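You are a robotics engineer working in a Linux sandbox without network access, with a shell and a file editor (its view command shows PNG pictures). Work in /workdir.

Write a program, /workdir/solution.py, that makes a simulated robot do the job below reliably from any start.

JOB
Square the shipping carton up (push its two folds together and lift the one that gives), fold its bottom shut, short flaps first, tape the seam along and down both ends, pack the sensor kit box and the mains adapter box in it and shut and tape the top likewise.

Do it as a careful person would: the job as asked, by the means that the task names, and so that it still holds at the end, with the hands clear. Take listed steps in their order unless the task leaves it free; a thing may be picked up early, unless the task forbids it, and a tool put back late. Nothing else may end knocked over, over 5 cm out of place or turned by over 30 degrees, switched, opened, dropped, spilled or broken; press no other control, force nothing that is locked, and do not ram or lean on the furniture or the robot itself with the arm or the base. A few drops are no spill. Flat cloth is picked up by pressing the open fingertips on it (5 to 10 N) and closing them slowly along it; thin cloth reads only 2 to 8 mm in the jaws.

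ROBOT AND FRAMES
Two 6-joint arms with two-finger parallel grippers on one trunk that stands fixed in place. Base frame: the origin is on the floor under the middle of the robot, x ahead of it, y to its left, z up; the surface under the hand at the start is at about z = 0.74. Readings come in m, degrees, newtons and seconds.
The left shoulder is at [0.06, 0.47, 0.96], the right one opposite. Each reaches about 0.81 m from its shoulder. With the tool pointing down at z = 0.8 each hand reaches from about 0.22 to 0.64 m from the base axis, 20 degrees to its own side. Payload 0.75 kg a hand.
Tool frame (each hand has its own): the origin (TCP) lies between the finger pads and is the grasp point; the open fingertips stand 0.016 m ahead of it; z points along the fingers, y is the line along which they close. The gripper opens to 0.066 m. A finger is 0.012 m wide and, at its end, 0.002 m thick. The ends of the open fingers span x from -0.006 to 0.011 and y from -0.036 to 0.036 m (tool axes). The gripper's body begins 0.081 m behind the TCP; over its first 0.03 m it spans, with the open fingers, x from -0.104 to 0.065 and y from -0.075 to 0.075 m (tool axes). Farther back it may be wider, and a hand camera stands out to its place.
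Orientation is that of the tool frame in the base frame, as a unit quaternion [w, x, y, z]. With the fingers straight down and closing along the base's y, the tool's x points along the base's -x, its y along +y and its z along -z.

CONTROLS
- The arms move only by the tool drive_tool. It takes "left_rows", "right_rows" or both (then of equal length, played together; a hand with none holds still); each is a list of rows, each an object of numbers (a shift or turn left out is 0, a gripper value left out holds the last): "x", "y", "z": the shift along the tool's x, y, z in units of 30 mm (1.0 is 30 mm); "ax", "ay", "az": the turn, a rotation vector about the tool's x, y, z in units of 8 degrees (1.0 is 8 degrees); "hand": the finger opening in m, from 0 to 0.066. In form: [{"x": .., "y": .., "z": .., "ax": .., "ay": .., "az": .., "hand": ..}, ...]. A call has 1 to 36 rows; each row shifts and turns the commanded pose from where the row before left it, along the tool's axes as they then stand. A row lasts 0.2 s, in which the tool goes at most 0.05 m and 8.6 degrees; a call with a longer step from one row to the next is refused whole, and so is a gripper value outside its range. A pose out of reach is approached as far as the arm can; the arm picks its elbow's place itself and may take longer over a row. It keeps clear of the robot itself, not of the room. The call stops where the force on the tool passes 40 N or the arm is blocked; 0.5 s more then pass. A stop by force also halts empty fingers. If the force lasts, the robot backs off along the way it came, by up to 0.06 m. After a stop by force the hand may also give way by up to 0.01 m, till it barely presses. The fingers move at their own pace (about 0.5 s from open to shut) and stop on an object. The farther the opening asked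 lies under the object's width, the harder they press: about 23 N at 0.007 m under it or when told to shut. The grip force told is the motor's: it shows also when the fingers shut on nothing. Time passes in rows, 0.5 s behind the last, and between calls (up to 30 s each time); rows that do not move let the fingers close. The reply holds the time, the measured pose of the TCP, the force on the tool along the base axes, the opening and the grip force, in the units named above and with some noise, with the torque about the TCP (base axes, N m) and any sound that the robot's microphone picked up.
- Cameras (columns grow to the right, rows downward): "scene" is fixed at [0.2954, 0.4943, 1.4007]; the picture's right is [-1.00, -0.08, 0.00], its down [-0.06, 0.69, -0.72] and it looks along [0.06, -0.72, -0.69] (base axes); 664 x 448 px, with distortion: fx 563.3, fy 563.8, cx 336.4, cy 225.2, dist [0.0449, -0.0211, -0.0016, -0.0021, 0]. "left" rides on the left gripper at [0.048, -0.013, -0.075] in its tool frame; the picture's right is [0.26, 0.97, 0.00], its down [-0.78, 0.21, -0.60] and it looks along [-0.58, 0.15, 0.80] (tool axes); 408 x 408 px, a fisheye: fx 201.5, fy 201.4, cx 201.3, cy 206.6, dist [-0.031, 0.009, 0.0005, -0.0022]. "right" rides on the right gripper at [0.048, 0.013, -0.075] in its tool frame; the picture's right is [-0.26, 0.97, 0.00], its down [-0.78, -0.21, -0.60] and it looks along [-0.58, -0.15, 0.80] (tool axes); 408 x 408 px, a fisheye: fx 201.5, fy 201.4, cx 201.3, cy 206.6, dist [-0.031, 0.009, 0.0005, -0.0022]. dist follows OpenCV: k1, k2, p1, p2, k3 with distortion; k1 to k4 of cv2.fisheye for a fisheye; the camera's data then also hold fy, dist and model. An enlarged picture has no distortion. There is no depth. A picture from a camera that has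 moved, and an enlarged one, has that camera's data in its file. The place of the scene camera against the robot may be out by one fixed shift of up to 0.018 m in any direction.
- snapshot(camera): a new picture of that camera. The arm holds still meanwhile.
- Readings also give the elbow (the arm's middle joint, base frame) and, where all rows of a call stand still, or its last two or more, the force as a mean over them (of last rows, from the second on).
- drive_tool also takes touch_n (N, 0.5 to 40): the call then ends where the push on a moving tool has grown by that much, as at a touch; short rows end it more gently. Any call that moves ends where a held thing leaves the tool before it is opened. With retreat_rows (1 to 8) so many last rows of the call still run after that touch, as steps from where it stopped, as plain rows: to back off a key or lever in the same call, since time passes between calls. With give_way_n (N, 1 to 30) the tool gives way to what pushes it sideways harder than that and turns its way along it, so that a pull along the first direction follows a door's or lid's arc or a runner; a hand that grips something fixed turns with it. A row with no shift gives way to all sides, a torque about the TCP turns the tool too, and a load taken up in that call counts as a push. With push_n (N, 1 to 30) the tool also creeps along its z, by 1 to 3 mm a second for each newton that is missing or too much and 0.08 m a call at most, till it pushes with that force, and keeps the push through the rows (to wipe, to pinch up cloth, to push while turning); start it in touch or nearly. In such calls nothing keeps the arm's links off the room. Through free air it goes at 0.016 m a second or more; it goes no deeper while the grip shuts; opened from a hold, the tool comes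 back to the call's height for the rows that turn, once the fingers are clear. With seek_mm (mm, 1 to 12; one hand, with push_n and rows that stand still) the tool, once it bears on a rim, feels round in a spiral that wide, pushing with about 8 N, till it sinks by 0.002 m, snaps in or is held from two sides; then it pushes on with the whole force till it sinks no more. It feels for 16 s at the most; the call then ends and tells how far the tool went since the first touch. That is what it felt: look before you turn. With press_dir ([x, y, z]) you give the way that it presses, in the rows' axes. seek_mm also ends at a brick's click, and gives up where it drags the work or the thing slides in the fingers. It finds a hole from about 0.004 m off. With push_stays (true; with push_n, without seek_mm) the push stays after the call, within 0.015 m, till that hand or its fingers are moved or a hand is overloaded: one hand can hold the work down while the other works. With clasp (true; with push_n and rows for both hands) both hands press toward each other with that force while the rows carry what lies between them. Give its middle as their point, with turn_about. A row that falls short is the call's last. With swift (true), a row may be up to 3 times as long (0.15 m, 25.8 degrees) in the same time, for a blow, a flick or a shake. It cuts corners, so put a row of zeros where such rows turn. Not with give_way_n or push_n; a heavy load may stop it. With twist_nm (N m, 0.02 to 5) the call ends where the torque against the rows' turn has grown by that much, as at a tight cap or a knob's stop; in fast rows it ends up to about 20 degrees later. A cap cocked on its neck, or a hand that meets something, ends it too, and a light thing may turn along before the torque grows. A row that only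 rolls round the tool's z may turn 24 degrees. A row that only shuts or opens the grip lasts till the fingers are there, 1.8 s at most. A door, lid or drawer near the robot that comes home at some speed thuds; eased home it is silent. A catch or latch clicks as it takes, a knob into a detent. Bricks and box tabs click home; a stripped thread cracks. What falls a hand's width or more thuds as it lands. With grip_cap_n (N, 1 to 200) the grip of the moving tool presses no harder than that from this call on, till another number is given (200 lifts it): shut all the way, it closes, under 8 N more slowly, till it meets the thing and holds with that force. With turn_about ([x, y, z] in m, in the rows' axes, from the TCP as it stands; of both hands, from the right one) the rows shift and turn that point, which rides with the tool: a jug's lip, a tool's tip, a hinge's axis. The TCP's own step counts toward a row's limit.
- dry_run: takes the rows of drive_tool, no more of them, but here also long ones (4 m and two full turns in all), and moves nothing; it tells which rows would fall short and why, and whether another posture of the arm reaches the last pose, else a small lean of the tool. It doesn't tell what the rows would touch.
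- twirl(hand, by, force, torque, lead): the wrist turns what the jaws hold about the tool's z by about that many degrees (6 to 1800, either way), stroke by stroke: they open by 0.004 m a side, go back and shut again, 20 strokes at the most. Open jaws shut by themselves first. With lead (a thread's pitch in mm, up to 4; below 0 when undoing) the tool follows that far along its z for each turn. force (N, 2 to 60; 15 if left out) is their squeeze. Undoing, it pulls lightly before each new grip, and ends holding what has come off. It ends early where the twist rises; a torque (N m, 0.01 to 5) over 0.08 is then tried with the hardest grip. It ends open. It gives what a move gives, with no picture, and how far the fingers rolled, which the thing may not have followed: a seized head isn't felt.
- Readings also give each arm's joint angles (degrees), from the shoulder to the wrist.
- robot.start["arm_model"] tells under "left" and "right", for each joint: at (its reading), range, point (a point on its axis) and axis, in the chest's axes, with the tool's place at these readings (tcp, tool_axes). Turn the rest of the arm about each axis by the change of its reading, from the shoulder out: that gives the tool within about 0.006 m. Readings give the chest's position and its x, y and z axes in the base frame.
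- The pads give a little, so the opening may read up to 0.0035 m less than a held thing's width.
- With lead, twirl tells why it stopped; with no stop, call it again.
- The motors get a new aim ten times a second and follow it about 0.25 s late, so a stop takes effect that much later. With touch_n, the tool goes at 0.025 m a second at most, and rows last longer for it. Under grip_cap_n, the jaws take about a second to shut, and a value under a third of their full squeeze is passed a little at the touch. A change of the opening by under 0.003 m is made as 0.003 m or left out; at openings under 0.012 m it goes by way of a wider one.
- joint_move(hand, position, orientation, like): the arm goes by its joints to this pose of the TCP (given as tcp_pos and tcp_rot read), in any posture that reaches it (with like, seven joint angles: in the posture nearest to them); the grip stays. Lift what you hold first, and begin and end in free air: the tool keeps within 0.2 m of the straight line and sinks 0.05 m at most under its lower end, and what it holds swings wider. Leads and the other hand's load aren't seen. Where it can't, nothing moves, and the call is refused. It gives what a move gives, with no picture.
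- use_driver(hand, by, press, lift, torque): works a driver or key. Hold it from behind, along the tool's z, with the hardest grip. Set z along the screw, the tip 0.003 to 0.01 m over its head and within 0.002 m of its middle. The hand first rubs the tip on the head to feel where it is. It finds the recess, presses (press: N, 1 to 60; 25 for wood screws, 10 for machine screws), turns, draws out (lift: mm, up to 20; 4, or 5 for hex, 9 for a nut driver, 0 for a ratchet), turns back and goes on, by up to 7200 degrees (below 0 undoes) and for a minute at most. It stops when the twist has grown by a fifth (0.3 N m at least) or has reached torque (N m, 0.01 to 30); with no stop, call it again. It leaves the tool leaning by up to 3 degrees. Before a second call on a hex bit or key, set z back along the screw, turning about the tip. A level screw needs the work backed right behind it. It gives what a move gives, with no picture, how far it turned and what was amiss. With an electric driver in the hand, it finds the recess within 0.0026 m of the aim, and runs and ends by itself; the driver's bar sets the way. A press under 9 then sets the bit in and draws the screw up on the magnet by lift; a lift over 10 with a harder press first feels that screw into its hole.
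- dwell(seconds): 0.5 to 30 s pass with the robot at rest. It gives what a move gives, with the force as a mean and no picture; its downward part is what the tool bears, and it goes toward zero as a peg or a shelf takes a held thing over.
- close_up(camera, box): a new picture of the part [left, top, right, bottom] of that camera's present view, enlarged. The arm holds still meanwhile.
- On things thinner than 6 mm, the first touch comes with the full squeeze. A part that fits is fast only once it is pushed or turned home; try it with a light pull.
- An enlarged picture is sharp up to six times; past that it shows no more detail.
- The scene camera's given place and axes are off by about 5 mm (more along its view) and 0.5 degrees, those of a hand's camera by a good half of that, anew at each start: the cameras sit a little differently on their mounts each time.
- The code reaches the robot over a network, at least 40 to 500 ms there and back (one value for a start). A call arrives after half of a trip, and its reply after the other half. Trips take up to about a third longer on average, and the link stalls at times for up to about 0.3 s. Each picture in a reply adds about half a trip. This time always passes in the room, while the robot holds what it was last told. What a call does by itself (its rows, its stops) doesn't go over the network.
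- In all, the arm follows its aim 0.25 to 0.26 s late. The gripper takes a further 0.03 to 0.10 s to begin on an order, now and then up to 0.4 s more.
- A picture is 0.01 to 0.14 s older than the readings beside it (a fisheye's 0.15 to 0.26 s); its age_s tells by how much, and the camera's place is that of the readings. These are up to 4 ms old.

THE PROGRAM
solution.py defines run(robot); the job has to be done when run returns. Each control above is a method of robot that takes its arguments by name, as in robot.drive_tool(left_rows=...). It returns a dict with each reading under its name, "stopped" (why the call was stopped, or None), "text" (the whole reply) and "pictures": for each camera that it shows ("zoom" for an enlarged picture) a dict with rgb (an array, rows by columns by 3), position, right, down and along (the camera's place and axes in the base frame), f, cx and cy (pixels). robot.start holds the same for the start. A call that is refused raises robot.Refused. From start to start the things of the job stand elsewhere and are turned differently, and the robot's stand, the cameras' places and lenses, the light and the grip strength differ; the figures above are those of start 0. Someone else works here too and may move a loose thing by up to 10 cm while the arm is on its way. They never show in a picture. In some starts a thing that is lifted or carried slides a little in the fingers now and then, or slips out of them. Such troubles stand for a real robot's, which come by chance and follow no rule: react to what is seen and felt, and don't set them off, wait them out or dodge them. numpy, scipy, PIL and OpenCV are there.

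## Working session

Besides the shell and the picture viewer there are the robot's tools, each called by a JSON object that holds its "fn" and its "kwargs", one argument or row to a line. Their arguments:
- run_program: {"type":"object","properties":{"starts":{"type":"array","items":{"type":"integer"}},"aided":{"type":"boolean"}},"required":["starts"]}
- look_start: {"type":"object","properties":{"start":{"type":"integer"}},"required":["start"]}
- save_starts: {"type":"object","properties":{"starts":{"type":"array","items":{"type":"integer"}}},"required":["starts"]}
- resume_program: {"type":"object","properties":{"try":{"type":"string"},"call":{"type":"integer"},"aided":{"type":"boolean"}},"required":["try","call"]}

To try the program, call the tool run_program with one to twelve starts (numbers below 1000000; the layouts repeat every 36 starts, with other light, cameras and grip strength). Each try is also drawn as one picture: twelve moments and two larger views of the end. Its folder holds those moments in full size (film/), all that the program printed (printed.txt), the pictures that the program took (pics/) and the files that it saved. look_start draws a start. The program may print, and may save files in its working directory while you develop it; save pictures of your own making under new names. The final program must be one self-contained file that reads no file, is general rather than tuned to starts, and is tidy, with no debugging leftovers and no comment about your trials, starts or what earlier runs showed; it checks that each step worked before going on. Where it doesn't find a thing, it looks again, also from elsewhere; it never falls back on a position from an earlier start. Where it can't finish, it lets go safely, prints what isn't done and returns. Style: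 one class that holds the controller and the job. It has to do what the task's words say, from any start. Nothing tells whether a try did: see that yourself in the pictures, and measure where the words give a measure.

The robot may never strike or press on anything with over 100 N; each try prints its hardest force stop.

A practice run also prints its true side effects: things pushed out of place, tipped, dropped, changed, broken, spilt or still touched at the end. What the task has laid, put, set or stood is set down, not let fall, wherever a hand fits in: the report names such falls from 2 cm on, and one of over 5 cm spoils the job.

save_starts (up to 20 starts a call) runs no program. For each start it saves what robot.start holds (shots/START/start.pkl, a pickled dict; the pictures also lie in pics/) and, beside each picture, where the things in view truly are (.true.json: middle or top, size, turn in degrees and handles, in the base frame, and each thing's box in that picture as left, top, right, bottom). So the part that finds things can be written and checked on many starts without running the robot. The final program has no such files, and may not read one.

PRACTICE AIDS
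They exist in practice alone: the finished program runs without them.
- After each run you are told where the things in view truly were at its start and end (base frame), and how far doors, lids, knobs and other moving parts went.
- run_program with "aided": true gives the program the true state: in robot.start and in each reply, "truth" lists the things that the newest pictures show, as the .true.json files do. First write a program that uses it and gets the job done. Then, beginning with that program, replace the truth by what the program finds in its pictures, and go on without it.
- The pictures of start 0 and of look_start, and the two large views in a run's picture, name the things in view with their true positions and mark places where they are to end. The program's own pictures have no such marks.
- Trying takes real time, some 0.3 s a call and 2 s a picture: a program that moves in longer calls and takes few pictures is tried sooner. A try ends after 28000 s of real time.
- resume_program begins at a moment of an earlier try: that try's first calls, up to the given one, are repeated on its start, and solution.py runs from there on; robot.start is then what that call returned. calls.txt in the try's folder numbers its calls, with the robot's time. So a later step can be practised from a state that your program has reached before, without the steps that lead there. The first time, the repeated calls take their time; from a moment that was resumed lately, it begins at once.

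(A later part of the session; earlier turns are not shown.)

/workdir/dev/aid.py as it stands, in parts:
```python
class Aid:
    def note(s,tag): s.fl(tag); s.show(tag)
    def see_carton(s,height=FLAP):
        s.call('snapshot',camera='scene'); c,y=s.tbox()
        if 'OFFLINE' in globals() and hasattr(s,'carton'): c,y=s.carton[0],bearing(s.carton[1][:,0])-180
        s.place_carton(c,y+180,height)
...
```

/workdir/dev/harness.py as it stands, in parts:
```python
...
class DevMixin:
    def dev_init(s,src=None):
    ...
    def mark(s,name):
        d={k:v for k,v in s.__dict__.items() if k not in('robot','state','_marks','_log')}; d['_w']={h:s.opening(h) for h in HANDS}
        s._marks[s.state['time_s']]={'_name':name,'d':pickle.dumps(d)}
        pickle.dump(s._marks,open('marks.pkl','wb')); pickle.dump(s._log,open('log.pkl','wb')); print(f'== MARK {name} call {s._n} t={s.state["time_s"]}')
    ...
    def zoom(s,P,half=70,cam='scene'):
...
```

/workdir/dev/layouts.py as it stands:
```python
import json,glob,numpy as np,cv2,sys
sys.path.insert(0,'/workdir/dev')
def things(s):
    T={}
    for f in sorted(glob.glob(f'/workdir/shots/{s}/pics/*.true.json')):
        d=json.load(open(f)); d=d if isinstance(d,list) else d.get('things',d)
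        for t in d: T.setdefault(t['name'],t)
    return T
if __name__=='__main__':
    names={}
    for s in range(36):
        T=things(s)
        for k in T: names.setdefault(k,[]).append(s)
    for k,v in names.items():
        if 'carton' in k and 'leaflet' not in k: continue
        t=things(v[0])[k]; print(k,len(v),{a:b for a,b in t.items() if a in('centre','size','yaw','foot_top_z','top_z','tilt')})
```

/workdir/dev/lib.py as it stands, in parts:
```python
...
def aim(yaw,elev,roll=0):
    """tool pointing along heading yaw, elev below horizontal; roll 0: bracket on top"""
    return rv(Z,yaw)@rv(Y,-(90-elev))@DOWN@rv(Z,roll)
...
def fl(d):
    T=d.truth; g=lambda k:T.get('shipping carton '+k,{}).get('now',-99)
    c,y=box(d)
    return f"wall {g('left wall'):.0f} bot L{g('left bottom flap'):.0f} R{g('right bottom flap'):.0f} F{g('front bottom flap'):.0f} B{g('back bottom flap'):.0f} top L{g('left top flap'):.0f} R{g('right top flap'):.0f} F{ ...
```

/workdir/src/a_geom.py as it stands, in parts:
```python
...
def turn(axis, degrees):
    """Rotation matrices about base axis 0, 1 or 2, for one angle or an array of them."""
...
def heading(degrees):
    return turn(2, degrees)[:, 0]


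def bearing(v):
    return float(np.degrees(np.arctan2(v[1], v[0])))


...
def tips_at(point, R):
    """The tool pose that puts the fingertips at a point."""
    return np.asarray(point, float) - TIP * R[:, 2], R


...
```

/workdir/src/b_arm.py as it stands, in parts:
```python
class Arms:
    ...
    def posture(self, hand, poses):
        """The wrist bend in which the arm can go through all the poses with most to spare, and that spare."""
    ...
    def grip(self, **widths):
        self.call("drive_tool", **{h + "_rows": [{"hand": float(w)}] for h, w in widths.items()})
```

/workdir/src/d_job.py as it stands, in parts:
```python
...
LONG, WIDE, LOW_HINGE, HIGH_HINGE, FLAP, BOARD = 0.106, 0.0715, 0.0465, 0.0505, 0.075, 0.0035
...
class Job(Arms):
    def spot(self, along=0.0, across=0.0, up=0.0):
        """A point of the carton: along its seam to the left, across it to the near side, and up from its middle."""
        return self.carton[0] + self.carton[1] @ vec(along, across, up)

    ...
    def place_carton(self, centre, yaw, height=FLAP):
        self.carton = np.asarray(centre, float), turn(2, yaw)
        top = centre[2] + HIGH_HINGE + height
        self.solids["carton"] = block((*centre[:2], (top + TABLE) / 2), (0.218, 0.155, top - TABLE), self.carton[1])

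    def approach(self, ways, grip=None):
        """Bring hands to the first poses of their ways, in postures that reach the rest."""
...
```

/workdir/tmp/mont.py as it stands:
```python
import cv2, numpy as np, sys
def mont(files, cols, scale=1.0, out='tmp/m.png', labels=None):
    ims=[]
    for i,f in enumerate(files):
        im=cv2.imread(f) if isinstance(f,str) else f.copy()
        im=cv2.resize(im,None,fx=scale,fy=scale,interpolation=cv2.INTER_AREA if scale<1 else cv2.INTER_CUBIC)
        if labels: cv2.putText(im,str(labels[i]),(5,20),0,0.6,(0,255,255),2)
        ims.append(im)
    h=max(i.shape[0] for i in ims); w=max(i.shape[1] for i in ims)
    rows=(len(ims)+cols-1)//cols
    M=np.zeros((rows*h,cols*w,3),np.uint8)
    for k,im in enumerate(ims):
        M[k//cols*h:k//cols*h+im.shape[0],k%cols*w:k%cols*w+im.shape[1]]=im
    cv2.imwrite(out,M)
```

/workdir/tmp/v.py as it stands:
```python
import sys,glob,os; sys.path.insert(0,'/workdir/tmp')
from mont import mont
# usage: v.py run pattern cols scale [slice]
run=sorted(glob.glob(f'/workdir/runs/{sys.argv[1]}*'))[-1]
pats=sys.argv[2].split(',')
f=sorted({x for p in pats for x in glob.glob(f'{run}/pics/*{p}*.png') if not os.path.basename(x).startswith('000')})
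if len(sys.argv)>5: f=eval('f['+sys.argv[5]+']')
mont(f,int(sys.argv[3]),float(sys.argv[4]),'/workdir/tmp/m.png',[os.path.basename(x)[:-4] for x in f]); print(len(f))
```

View /workdir/tmp/m.png

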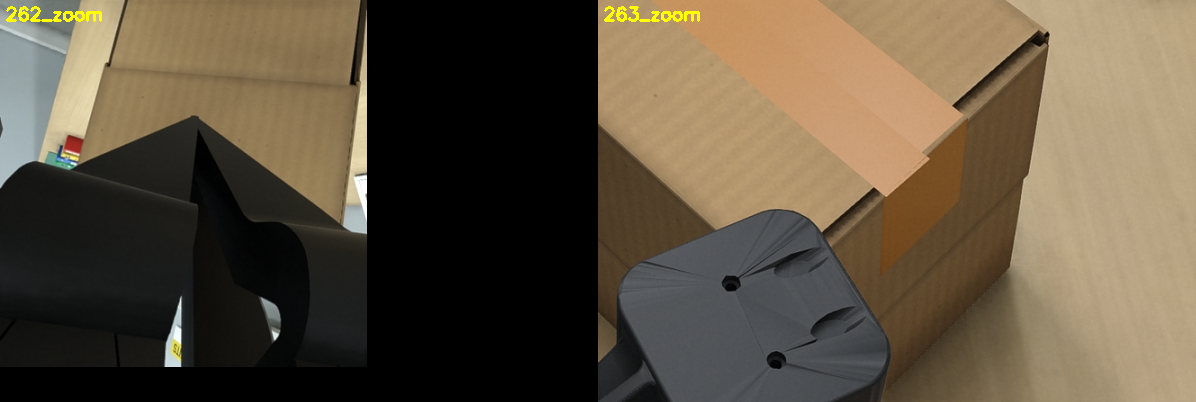

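```bash
cd /workdir; cat >> src/d_job.py <<'EOF'

    def clasp_way(self, end, yaw, rolls, tool_roll, contact, pitches):
        """Both hands' poses and pushes for clasping the short walls and rolling the carton over to a new place."""
        start, first = self.carton[0], bearing(self.carton[1][:, 0])
        place = lambda centre, yaw, roll: centre + turn(2, yaw) @ turn(0, roll) @ contact
        a, b = place(start, first, rolls[0]), place(end, yaw, rolls[1])
        middle = vec(max(0.38, (a[0] + b[0]) / 2), (a[1] + b[1]) / 2, 0.93)
        stages = [(a, first, 0, 0.04), (a, first, 0, 0), (a + Z * 0.05, first, 0, 0)]
        stages += [(middle, 95, share, 0) for share in np.linspace(0, 1, 9)]
        stages += [(b + Z * 0.05, yaw, 1, 0), (b, yaw, 1, 0), (b, yaw, 1, 0.04)]
        ways, pushes = {h: [] for h in HANDS}, []
        for point, heads, share, off in stages:
            C = turn(2, heads) @ turn(0, rolls[0] + (rolls[1] - rolls[0]) * share)
            pitch = pitches[0] + (pitches[1] - pitches[0]) * (1 - np.cos(np.pi * share)) / 2
            for h in HANDS:
                tool = C @ aim(90 + 90 * SIDE[h], pitch, tool_roll)
                ways[h].append(tips_at(point + C[:, 0] * SIDE[h] * (LONG + 0.004 + off), tool))
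            pushes.append({h: -9 * SIDE[h] * C[:, 0] * (off == 0) for h in HANDS})
        return ways, pushes
EOF
cat > tmp/k5.py <<'EOF'
import pickle
for f in ('src/a_geom','src/b_arm','src/d_job'): exec(open(f'/workdir/{f}.py').read())
class R0: start=pickle.load(open('/workdir/shots/9/start.pkl','rb'))
d=Job(R0)
for c0,y0 in (((0.40,-0.12),127),((0.43,-0.15),132)):
  d.place_carton(vec(*c0,0.866),y0)
  for c1,y1 in (((0.38,0.0),90),((0.42,0.0),90),((0.40,-0.05),110),((0.40,-0.12),125)):
    s=f'{c0}{y0} {c1}{y1}: '
    for tr in (0,180):
      for r in (180,-180):
        for p in (25,35):
            W,_=d.clasp_way(vec(*c1,0.7925),y1,(0,r),tr,vec(0,0,-0.028),(p,-p))
            res=[d.posture(h,W[h]) for h in HANDS]
            if any(b for b,_ in res): s+=f'[{tr},{r},{p}: '+'/'.join('--' if b is None else f'{"+" if b>0 else "-"}{sp:.0f}' for b,sp in res)+'] '
    print(s)
EOF
python3 tmp/k5.py
```

```text
(0.4, -0.12)127 (0.38, 0.0)90: [0,180,25: --/+10] [0,180,35: --/+15] [0,-180,25: -16/-1] [0,-180,35: --/-8] [180,180,25: --/-1] [180,180,35: --/-8] [180,-180,25: --/+10] [180,-180,35: --/+15] 
(0.4, -0.12)127 (0.42, 0.0)90: [0,180,25: --/+10] [0,180,35: --/+15] [0,-180,25: -16/-1] [0,-180,35: --/-8] [180,180,25: --/-1] [180,180,35: --/-8] [180,-180,25: --/+10] [180,-180,35: --/+15] 
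(0.4, -0.12)127 (0.4, -0.05)110: [0,180,25: --/+10] [0,180,35: --/+15] [0,-180,25: -5/-1] [0,-180,35: --/-8] [180,180,25: --/-1] [180,180,35: --/-8] [180,-180,25: --/+10] [180,-180,35: --/+15] 
(0.4, -0.12)127 (0.4, -0.12)125: [0,180,25: --/+10] [0,180,35: --/+15] [0,-180,25: --/-1] [0,-180,35: --/-8] [180,180,25: --/-1] [180,180,35: --/-8] [180,-180,25: --/+10] [180,-180,35: --/+15] 
(0.43, -0.15)132 (0.38, 0.0)90: [0,180,35: --/+1] [0,-180,25: -12/--] [180,-180,35: --/+1] 
(0.43, -0.15)132 (0.42, 0.0)90: [0,180,35: --/+1] [0,-180,25: -11/--] [180,-180,35: --/+1] 
(0.43, -0.15)132 (0.4, -0.05)110: [0,180,35: --/+1] [0,-180,25: -5/--] [180,-180,35: --/+1] 
(0.43, -0.15)132 (0.4, -0.12)125: [0,180,35: --/+1] [180,-180,35: --/+1] 
```

```bash
cd /workdir; cat > tmp/k5.py <<'EOF'
import pickle
for f in ('src/a_geom','src/b_arm','src/d_job'): exec(open(f'/workdir/{f}.py').read())
class R0: start=pickle.load(open('/workdir/shots/9/start.pkl','rb'))
d=Job(R0)
for c0,y0 in (((0.38,-0.03),90),((0.42,-0.03),95),((0.40,-0.08),105),((0.40,-0.1),115)):
  d.place_carton(vec(*c0,0.866),y0)
  for c1,y1 in (((0.38,0.02),90),((0.42,0.02),90)):
    s=f'{c0}{y0} {c1}{y1}: '
    for tr in (0,180):
      for r in (180,-180):
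        for p in (20,30):
            W,_=d.clasp_way(vec(*c1,0.7925),y1,(0,r),tr,vec(0,0,-0.028),(p,-p))
            res=[d.posture(h,W[h]) for h in HANDS]
            if all(b for b,_ in res): s+=f'[{tr},{r},{p}: '+'/'.join('--' if b is None else f'{"+" if b>0 else "-"}{sp:.0f}' for b,sp in res)+'] '
    print(s)
EOF
python3 tmp/k5.py
```

```text
(0.38, -0.03)90 (0.38, 0.02)90: [0,180,20: +22/+19] [0,180,30: +30/+29] [0,-180,20: -17/-18] [0,-180,30: -26/-20] [180,180,20: -22/-19] [180,180,30: -27/-20] [180,-180,20: +17/+18] [180,-180,30: +26/+28] 
(0.38, -0.03)90 (0.42, 0.02)90: [0,180,20: +22/+19] [0,180,30: +30/+29] [0,-180,20: -23/-20] [0,-180,30: -27/-19] [180,180,20: -22/-19] [180,180,30: -27/-19] [180,-180,20: +23/+25] [180,-180,30: +30/+31] 
(0.42, -0.03)95 (0.38, 0.02)90: [0,180,20: +22/+29] [0,180,30: +30/+31] [0,-180,20: -17/-18] [0,-180,30: -26/-19] [180,180,20: -22/-20] [180,180,30: -27/-19] [180,-180,20: +17/+18] [180,-180,30: +26/+28] 
(0.42, -0.03)95 (0.42, 0.02)90: [0,180,20: +22/+27] [0,180,30: +31/+29] [0,-180,20: -23/-20] [0,-180,30: -27/-19] [180,180,20: -22/-20] [180,180,30: -27/-19] [180,-180,20: +23/+25] [180,-180,30: +31/+29] 
(0.4, -0.08)105 (0.38, 0.02)90: [0,180,20: +10/+26] [0,180,30: +21/+31] [0,-180,20: -17/-18] [0,-180,30: -21/-17] [180,180,20: -10/-19] [180,180,30: -21/-17] [180,-180,20: +17/+18] [180,-180,30: +21/+28] 
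(0.4, -0.08)105 (0.42, 0.02)90: [0,180,20: +10/+26] [0,180,30: +21/+31] [0,-180,20: -23/-18] [0,-180,30: -21/-17] [180,180,20: -10/-18] [180,180,30: -21/-17] [180,-180,20: +23/+25] [180,-180,30: +21/+31] 
(0.4, -0.1)115 (0.38, 0.02)90: [0,180,30: +4/+24] [0,-180,20: -17/-13] [0,-180,30: -11/-16] [180,180,30: -4/-16] [180,-180,20: +8/+18] [180,-180,30: +11/+24] 
(0.4, -0.1)115 (0.42, 0.02)90: [0,180,30: +4/+24] [0,-180,20: -23/-13] [0,-180,30: -11/-16] [180,180,30: -4/-16] [180,-180,20: +8/+19] [180,-180,30: +11/+24] 
```

```bash
cd /workdir; python3 - <<'EOF'
s=open('src/d_job.py').read()
s+='''
    def clasp(self, ways, pushes, grip):
        self.approach(ways, grip)
        for k, push in enumerate(pushes[1:], 1):
            self.go(0.01 if k in (1, len(pushes) - 2) else 0.015, push=push, **{h: ways[h][k] for h in HANDS})

    def carry(self, end, yaw):
        """Move the carton between two fingertips."""
        start, first = self.carton[0], bearing(self.carton[1][:, 0])
        end = vec(*end[:2], start[2])
        tool = {h: aim((first + yaw) / 2 - 10 + 90 + 90 * SIDE[h], 42) for h in HANDS}
        stages = [(0, 0, 0.035), (0, 0, 0)] + [(share, 0.012, 0) for share in np.linspace(0, 1, 5)] + [(1, 0, 0), (1, 0, 0.035)]
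        ways, pushes = {h: [] for h in HANDS}, []
        for share, up, off in stages:
            t = heading(first + (yaw - first) * share)
            for h in HANDS:
                point = start + (end - start) * share + Z * (0.018 + up) + t * SIDE[h] * (LONG + 0.004 + off)
                ways[h].append(tips_at(point, tool[h]))
            pushes.append({h: -6 * SIDE[h] * t * (off == 0) for h in HANDS})
        self.clasp(ways, pushes, 0)
        self.place_carton(end, yaw)
'''
open('src/d_job.py','w').write(s)
EOF
cat > solution.py <<'EOF'
for f in ('src/a_geom','src/b_arm','src/d_job','dev/harness','dev/aid'): exec(open(f'/workdir/{f}.py').read())
class D(Aid,DevMixin,Job): pass
def run(robot):
    d=D(robot); d.dev_init('045'); t,w=d.carton[1].T[:2]
    d.grip(left=0.066); d.zoom(d.spot(0.1,0,0.02),90,'left')
    d.see_carton(0.005); d.carry((0.39,-0.03),90); d.note('carried'); d.see_carton(0.005); d.mark('carried')
    W,P=d.clasp_way(vec(0.39,0.02,0.7925),90,(0,180),0,vec(0,0,-0.028),(30,-30))
    d.approach(W,0.05)
    for k in range(1,len(P)):
        d.go(0.012,push=P[k],**{h:W[h][k] for h in HANDS})
        if k in (1,3,7,11,13): d.note(k)
    d.place_carton(vec(0.39,0.02,0.7925),90); d.fl(); d.mark('flipped'); d.zoom(d.spot(),110)
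EOF
python3 dev/offline.py 045 taped 2>&1 | grep -v 'wall' | tail -3; cat tmp/lay.py
```

```text
[250] 13 l tip=[0.37  0.106 0.823] dp=[-19. -24.   2.] dR=[-1.  0. -4.] F=[0 0 0] w=0.05 q=[ 29.  32. 116.  94.  53.  37.]
[250] 13 r tip=[ 0.364 -0.063  0.823] dp=[-24.  27.   2.] dR=[1. 0. 4.] F=[0 0 0] w=0.05 q=[ 34.  34. 112.  97.  50.  40.]
== MARK flipped call 252 t=424.69999999999976
import sys; sys.path.insert(0,'/workdir/dev')
from layouts import *
from lib import *
import pickle
W=np.full((4*290,9*190,3),255,np.uint8)
for s in range(36):
    T=things(s)
    lead=T.get('blue patch lead')
    off=A(lead['centre'][:2])-[0.313,0.172] if lead else None
    w=T.get('shipping carton back wall'); ins=T.get('shipping carton inside')
    l=T.get('shipping carton left wall'); 
    g=T.get('red tape gun'); k=T['sensor kit box']; a=T['mains adapter box']
    yaw=ins['yaw'] if ins else None
    u=A([np.cos(np.radians(yaw)),np.sin(np.radians(yaw))]); 
    c=A(w['centre'][:2])-u*0.075 if w else A(l['centre'][:2])+u*0.105
    cam=json.load(open(f'/workdir/shots/{s}/pics/000_scene.json'))
    print(s,'off',None if off is None else off.round(2),'pack',c.round(2),yaw,'kit',A(k['centre'][:2]).round(2),k['yaw'],'ad',A(a['centre'][:2]).round(2),a['yaw'],'gun',g and (A(g['centre'][:2]).round(2),g['yaw']),'cam',A(cam['position']).round(1))
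    ox,oy=(s%9)*190,(s//9)*290
    def px(p): return (int(ox+10+(p[0]-0.1)*250),int(oy+130-p[1]*250))
    def rect(c,yaw,L,Wd,col):
        R=rv(Z,yaw)[:2,:2]; P=[px(A(c[:2])+R@A([i*L/2,j*Wd/2])) for i,j in((1,1),(1,-1),(-1,-1),(-1,1))]
        cv2.polylines(W,[A(P)],True,col,2)
    rect(c,yaw,0.36,0.25,(40,90,160)); rect(k['centre'],k['yaw'],0.11,0.054,(90,90,90)); rect(a['centre'],a['yaw'],0.082,0.05,(160,160,0))
    if g: rect(g['centre'],g['yaw'],0.307,0.125,(0,0,255))
    if off is not None:
        cv2.line(W,px([0.2+off[0],0.45]),px([0.2+off[0],-0.6]),(0,0,0),1); cv2.line(W,px([0.65+off[0],0.45]),px([0.65+off[0],-0.6]),(0,0,0),1)
        rect(A([0.35,0.145+0.1])+off,0,0.2,0.2,(255,0,0)); rect(A([0.575,0.14+0.1])+off,0,0.15,0.2,(0,160,0))
    cv2.circle(W,px([0.1,0]),3,(0,0,0),-1); cv2.putText(W,str(s),(ox+5,oy+20),0,0.6,(0,0,0),2)
cv2.imwrite('/workdir/tmp/m.png',W)
```

{"fn": "resume_program", "kwargs": {
  "try": "045_start9",
  "call": 210,
  "aided": true
}}

```text
start 9: the program crashed; ended at 446 s after 40 calls; force stops 1, the hardest at 41 N; side effects: pk carton back bottom is still touched; picture: runs/046_start9/film.png
truly, at the start (base frame, m): sensor kit box middle [0.631, 0.087, 0.76], turned 86.0 degrees; shipping carton inside top [0.406, -0.058, 0.818], turned -90.0 degrees; mains adapter box middle [0.5, 0.184, 0.76], turned 149.0 degrees; shipping carton back bottom flap middle [0.36, -0.208, 0.751], turned to 0.0 degrees (shut 90.0, open 0.0); shipping carton left bottom flap middle [0.366, -0.028, 0.748], turned to 0.0 degrees (shut 90.0, open 0.0); shipping carton front bottom flap middle [0.361, -0.058, 0.742], turned to 0.0 degrees (shut 90.0, open 0.0); blue patch lead middle [0.363, 0.322, 0.743]; shipping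 carton right bottom flap middle [0.364, -0.238, 0.744], turned to -0.0 degrees (shut 90.0, open 0.0); shipping carton back wall middle [0.449, -0.209, 0.751], turned to 178.0 degrees (shut 90.0, open 0.0); shipping carton left wall middle [0.45, -0.029, 0.748], turned to 2.0 degrees (shut 90.0, open 0.0); blue patch plug middle [0.472, 0.298, 0.746], turned -90.0 degrees; shipping carton right wall middle [0.449, -0.239, 0.744], turned to 2.0 degrees (shut 90.0, open 0.0); blue patch plug middle [0.472, 0.346, 0.746], turned -90.0 degrees; shipping carton left top flap middle [0.535, -0.029, 0.748], turned to 0.0 degrees (shut 90.0, open 0.0); shipping carton back top flap middle [0.538, -0.209, 0.751], turned to 0.0 degrees (shut 90.0, open 0.0); shipping carton front top flap middle [0.539, -0.059, 0.742], turned to 0.0 degrees (shut 90.0, open 0.0)
truly, at the end (base frame, m): shipping carton middle [0.229, -0.015, 0.865], turned -86.0 degrees; sensor kit box middle [0.646, 0.088, 0.76], turned 95.0 degrees; shipping carton inside top [0.306, -0.01, 0.908], turned -86.0 degrees; mains adapter box middle [0.523, 0.164, 0.76], turned 153.0 degrees; shipping carton back bottom flap middle [0.345, -0.004, 0.913], turned to 90.8 degrees (shut 90.0, open 0.0); shipping carton right bottom flap middle [0.31, -0.078, 0.903], turned to 101.7 degrees (shut 90.0, open 0.0); shipping carton back wall middle [0.382, -0.001, 0.863], turned to 88.4 degrees (shut 90.0, open 0.0); shipping carton left bottom flap middle [0.303, 0.061, 0.903], turned to 101.9 degrees (shut 90.0, open 0.0); shipping carton right wall middle [0.313, -0.115, 0.864], turned to 91.6 degrees (shut 90.0, open 0.0); shipping carton left wall middle [0.299, 0.099, 0.864], turned to 91.6 degrees (shut 90.0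, open 0.0); shipping carton front bottom flap middle [0.268, -0.013, 0.914], turned to 90.6 degrees (shut 90.0, open 0.0); shipping carton back top flap middle [0.369, -0.002, 0.776], turned to 18.6 degrees (shut 90.0, open 0.0); shipping carton left top flap middle [0.298, 0.098, 0.779], turned to 0.4 degrees (shut 90.0, open 0.0); shipping carton right top flap middle [0.311, -0.116, 0.779], turned to -1.5 degrees (shut 90.0, open 0.0); shipping carton front top flap middle [0.228, -0.015, 0.776], turned to 0.2 degrees (shut 90.0, open 0.0); blue patch plug middle [0.472, 0.298, 0.746], turned -90.0 degrees
truly, parts that move: shipping carton back bottom flap turns from 90 (shut) to 0 (open) degrees: 0 at the start, 0 to 90.8 on the way, 90.8 at the end; shipping carton left bottom flap turns from 90 (shut) to 0 (open) degrees: 0 at the start, 0 to 102.7 on the way, 101.9 at the end; shipping carton front bottom flap turns from 90 (shut) to 0 (open) degrees: 0 at the start, 0 to 90.7 on the way, 90.6 at the end; shipping carton right bottom flap turns from 90 (shut) to 0 (open) degrees: -0 at the start, -0 to 102.6 on the way, 101.7 at the end; shipping carton back wall turns from 90 (shut) to 0 (open) degrees: 178 at the start, 88.4 to 178 on the way, 88.4 at the end; shipping carton left wall turns from 90 (shut) to 0 (open) degrees: 2 at the start, 2 to 91.6 on the way, 91.6 at the end; shipping carton right wall turns from 90 (shut) to 0 (open) degrees: 2 at the start, 2 to 91.6 on the way, 91.6 at the end; shipping carton left top flap turns from 90 (shut) to 0 (open) degrees: 0 at the start, -0.1 to 0.4 on the way, 0.4 at the end
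0 q=[  33.   16.  116.   74.   35. -108.]
[228] carried r tip=[ 0.39  -0.175  0.886] dp=[ 0. -0.  1.] dR=[ 0. -0. -0.] F=[ 5.  2. -2.] w=0.0 q=[  21.   18.  112.   61.   56. -118.]
== MARK carried call 229 t=408.1
[235] 1 wall 92 bot L102 R102 F91 B91 top L0 R0 F0 B1 c=[ 0.342 -0.037  0.866] yaw=-90 tilt=90
[235] 1 l tip=[0.335 0.076 0.836] dp=[-1.  2. -2.] dR=[-0.  0.  0.] F=[-4. 19.  2.] w=0.0503 q=[  38.   26.  123.  108.   45. -146.]
[235] 1 r tip=[ 0.341 -0.148  0.837] dp=[-2. -2. -1.] dR=[-0.  1. -0.] F=[ -3. -18.   2.] w=0.0498 q=[  25.   24.  128.   95.   53. -147.]
[238] 3 wall 92 bot L102 R102 F91 B91 top L0 R0 F0 B1 c=[ 0.364 -0.012  0.886] yaw=-87 tilt=89
[238] 3 l tip=[0.367 0.101 0.926] dp=[-3. -1. -4.] dR=[ 0.  1. -0.] F=[-2. 14. -5.] w=0.0502 q=[  32.   13.  120.   88.   44. -121.]
[238] 3 r tip=[ 0.389 -0.12   0.927] dp=[-0. -3. -3.] dR=[-0.  1. -1.] F=[ -3. -17.  -0.] w=0.05 q=[  25.   18.  111.   76.   56. -119.]
[243] 7 wall 92 bot L102 R102 F91 B91 top L-0 R1 F0 B1 c=[ 0.27  -0.013  0.864] yaw=-82 tilt=86
[243] 7 l tip=[0.352 0.085 0.932] dp=[-18. -17.   2.] dR=[-0. -0. -3.] F=[ 3. -1. -4.] w=0.0503 q=[ 31.  28. 124. 119.  76. -67.]
[243] 7 r tip=[ 0.365 -0.096  0.93 ] dp=[-24.  22.  -0.] dR=[-0.  0.  4.] F=[ 5.  2. -3.] w=0.0498 q=[ 25.  32. 114. 104.  81. -58.]
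[248] 11 wall 92 bot L102 R102 F91 B90 top L0 R1 F0 B1 c=[ 0.28  -0.012  0.863] yaw=-85 tilt=88
[248] 11 l tip=[0.349 0.083 0.936] dp=[-20. -19.   6.] dR=[-1.  0. -3.] F=[-4.  2. -0.] w=0.0503 q=[ 35.  12. 119.  89.  44.  59.]
[248] 11 r tip=[ 0.361 -0.093  0.934] dp=[-27.  25.   3.] dR=[1. 0. 4.] F=[-4. -3. -0.] w=0.05 q=[ 30.  18. 111.  77.  57.  61.]
  !![250] stopped in row 5 (left hand): the force on the tool passed its limit at 41 N (the readings are from after the stop); the commanded pose is now the measured one
Traceback (most recent call last):
  File "solution.py", line 10, in run
    d.go(0.012,push=P[k],**{h:W[h][k] for h in HANDS})
    ~~~~^^^^^^^^^^^^^^^^^^^^^^^^^^^^^^^^^^^^^^^^^^^^^^
  File "<string>", line 227, in go
  File "<string>", line 213, in play
<run_path>.Trouble: the arm stopped: stopped in row 5 (left hand): the force on the tool passed its limit at 41 N (the readings are from after the stop); the commanded pose is now the measured one
```

```bash
cd /workdir; python3 tmp/v.py 046 zoom 2 0.8 -2:
```

```text
1
```

View /workdir/tmp/m.png

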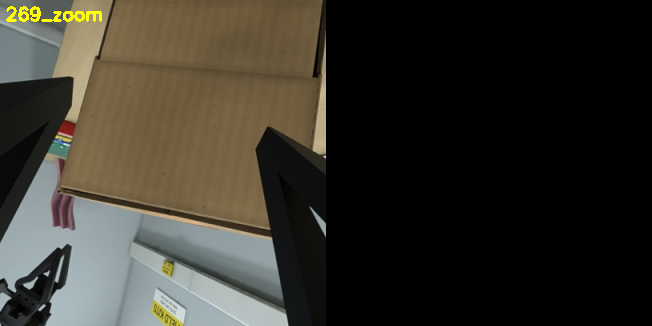

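```bash
cd /workdir; head -6 runs/046*/printed.txt | cut -c1-200; ls runs/046*/film; python3 - <<'EOF'
import cv2,glob,numpy as np
fs=sorted(glob.glob('/workdir/runs/046*/film/*'))
ims=[cv2.imread(f) for f in fs]; print([i.shape for i in ims][:2])
ims=[cv2.resize(i[20:340,120:520],None,fx=0.9,fy=0.9) for i in ims[1:9]]
cv2.imwrite('/workdir/tmp/m.png',np.vstack([np.hstack(ims[:4]),np.hstack(ims[4:8])]))
EOF
```

```text
restored taped 380.4 382.8
[228] carried wall 92 bot L102 R102 F91 B91 top L0 R0 F0 B1 c=[ 0.34  -0.036  0.866] yaw=-88 tilt=90
[228] carried l tip=[0.388 0.114 0.885] dp=[-2. -1.  1.] dR=[-0. -0. -0.] F=[ 4. -3. -2.] w=0.0 q=[  33.   16.  116.   74.   35. -108.]
[228] carried r tip=[ 0.39  -0.175  0.886] dp=[ 0. -0.  1.] dR=[ 0. -0. -0.] F=[ 5.  2. -2.] w=0.0 q=[  21.   18.  112.   61.   56. -118.]
== MARK carried call 229 t=408.1
[235] 1 wall 92 bot L102 R102 F91 B91 top L0 R0 F0 B1 c=[ 0.342 -0.037  0.866] yaw=-90 tilt=90
00_349s.png
01_367s.png
02_383s.png
03_387s.png
04_408s.png
05_409s.png
06_409s.png
07_419s.png
08_423s.png
09_432s.png
10_441s.png
11_446s.png
[(400, 640, 3), (400, 640, 3)]
```

View /workdir/tmp/m.png

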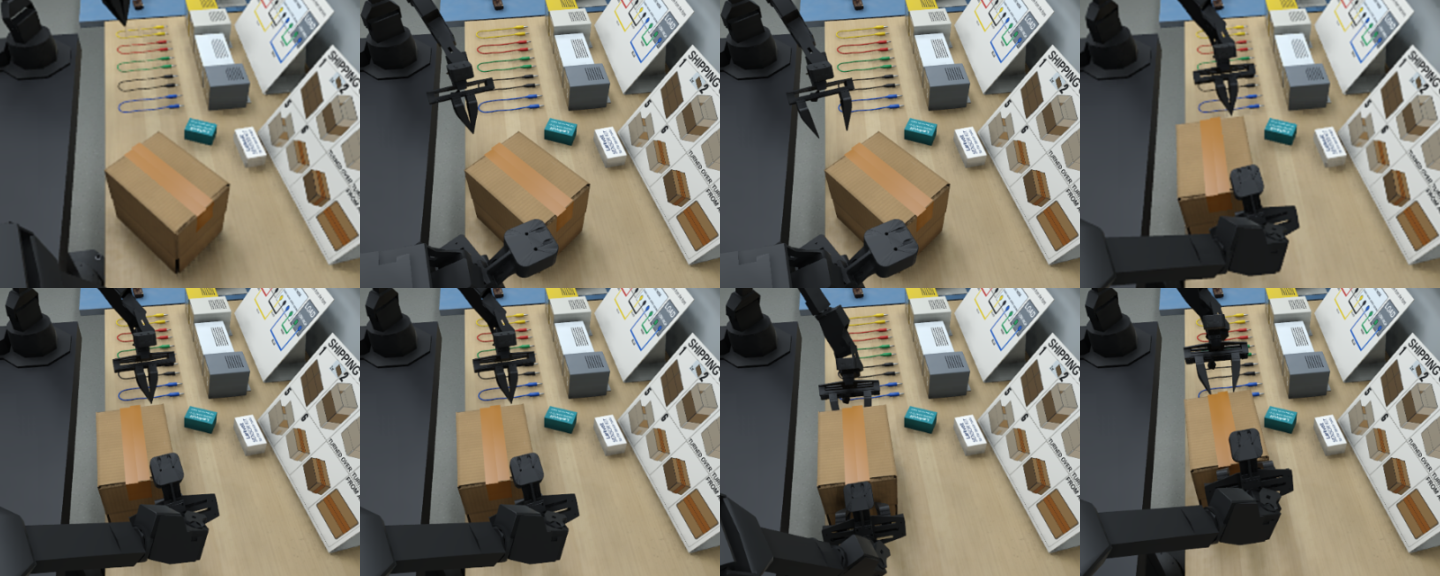

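```bash
cd /workdir; ls; ls src dev; wc -l src/* dev/*; cat src/a_geom.py
```

```text
dev
pics
runs
shots
solution.py
src
start0
tmp
dev:
__pycache__
aid.py
fake.py
harness.py
layouts.py
lib.py
offline.py

src:
a_geom.py
b_arm.py
d_job.py
    103 src/a_geom.py
    259 src/b_arm.py
    132 src/d_job.py
      0 dev/__pycache__
     15 dev/aid.py
      2 dev/fake.py
     66 dev/harness.py
     16 dev/layouts.py
    236 dev/lib.py
     37 dev/offline.py
    866 total
import numpy as np
import cv2
from scipy.spatial.transform import Rotation

X, Y, Z = np.eye(3)
HANDS = ("left", "right")
SIDE = {"left": 1, "right": -1}

# The arm: link lengths (m), joint ranges (degrees) and the fingertips' lead over the TCP.
ELBOW = np.array([0.0596, 0.0, 0.3])
FOREARM, HAND, TIP = 0.3, 0.1998, 0.016
JOINTS = [0, 1, 3, 4, 5, 6]
LOW = np.array([-175.0, -104, 2, -175, -105, -175]) + 2
HIGH = np.array([175.0, 70, 178, 175, 126, 175]) - 2
STIFFNESS = np.array([45.0, 230, 200, 60, 45, 10.5])
LAG = np.array([0.2, 0.55, 0.42, 0.1, 0.2, 0.3])
SAG = np.array([0.0, 0.35, 0.3, 0.3, 0.0, -0.3])
TABLE = 0.74


class Trouble(Exception):
    """A step that could not be done."""


def vec(*values):
    return np.array(values, float)


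def unit(v):
    return np.asarray(v, float) / np.linalg.norm(v)


def wrap(degrees, period=360):
    return (degrees + period / 2) % period - period / 2


def turn(axis, degrees):
    """Rotation matrices about base axis 0, 1 or 2, for one angle or an array of them."""
    a = np.radians(degrees)
    R = np.zeros(np.shape(a) + (3, 3))
    i, j = (axis + 1) % 3, (axis + 2) % 3
    R[..., axis, axis] = 1
    R[..., i, i] = R[..., j, j] = np.cos(a)
    R[..., j, i] = np.sin(a)
    R[..., i, j] = -np.sin(a)
    return R


def rotvec(R):
    return Rotation.from_matrix(R).as_rotvec()


def rotation(v):
    return Rotation.from_rotvec(v).as_matrix()


def heading(degrees):
    return turn(2, degrees)[:, 0]


def bearing(v):
    return float(np.degrees(np.arctan2(v[1], v[0])))


def aim(yaw, pitch, roll=0):
    """Tool axes: pointing along `yaw`, `pitch` below the level; at roll 0 the camera bracket is on top."""
    return turn(2, yaw) @ turn(1, 90 + pitch) @ turn(2, roll)


def tips_at(point, R):
    """The tool pose that puts the fingertips at a point."""
    return np.asarray(point, float) - TIP * R[:, 2], R


def blend(a, b, t):
    return a[0] + (b[0] - a[0]) * t, rotation(rotvec(b[1] @ a[1].T) * t) @ a[1]


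def block(centre, size, R=np.eye(3)):
    """A cuboid to keep clear of."""
    return np.asarray(centre, float), np.asarray(size, float) / 2, R


def gap_to(solid, points):
    centre, half, R = solid
    d = np.abs((points - centre) @ R) - half
    return np.linalg.norm(np.maximum(d, 0), axis=-1) + np.minimum(d.max(axis=-1), 0)


def steps(a, b, shift, degrees, whole=True):
    """How many steps of at most this shift and turn lead from one pose to another."""
    angle = np.degrees(np.arccos(np.clip((np.sum(a[1] * b[1]) - 1) / 2, -1, 1)))
    count = max(np.linalg.norm(b[0] - a[0]) / shift, angle / degrees)
    return max(1, int(np.ceil(count))) if whole else count


def between(poses):
    """The poses with others filled in between them."""
    filled = [poses[0]]
    for a, b in zip(poses, poses[1:]):
        parts = steps(a, b, 0.04, 12)
        filled += [blend(a, b, (k + 1) / parts) for k in range(parts)]
    return filledwc: dev/__pycache__: Is a directory
```

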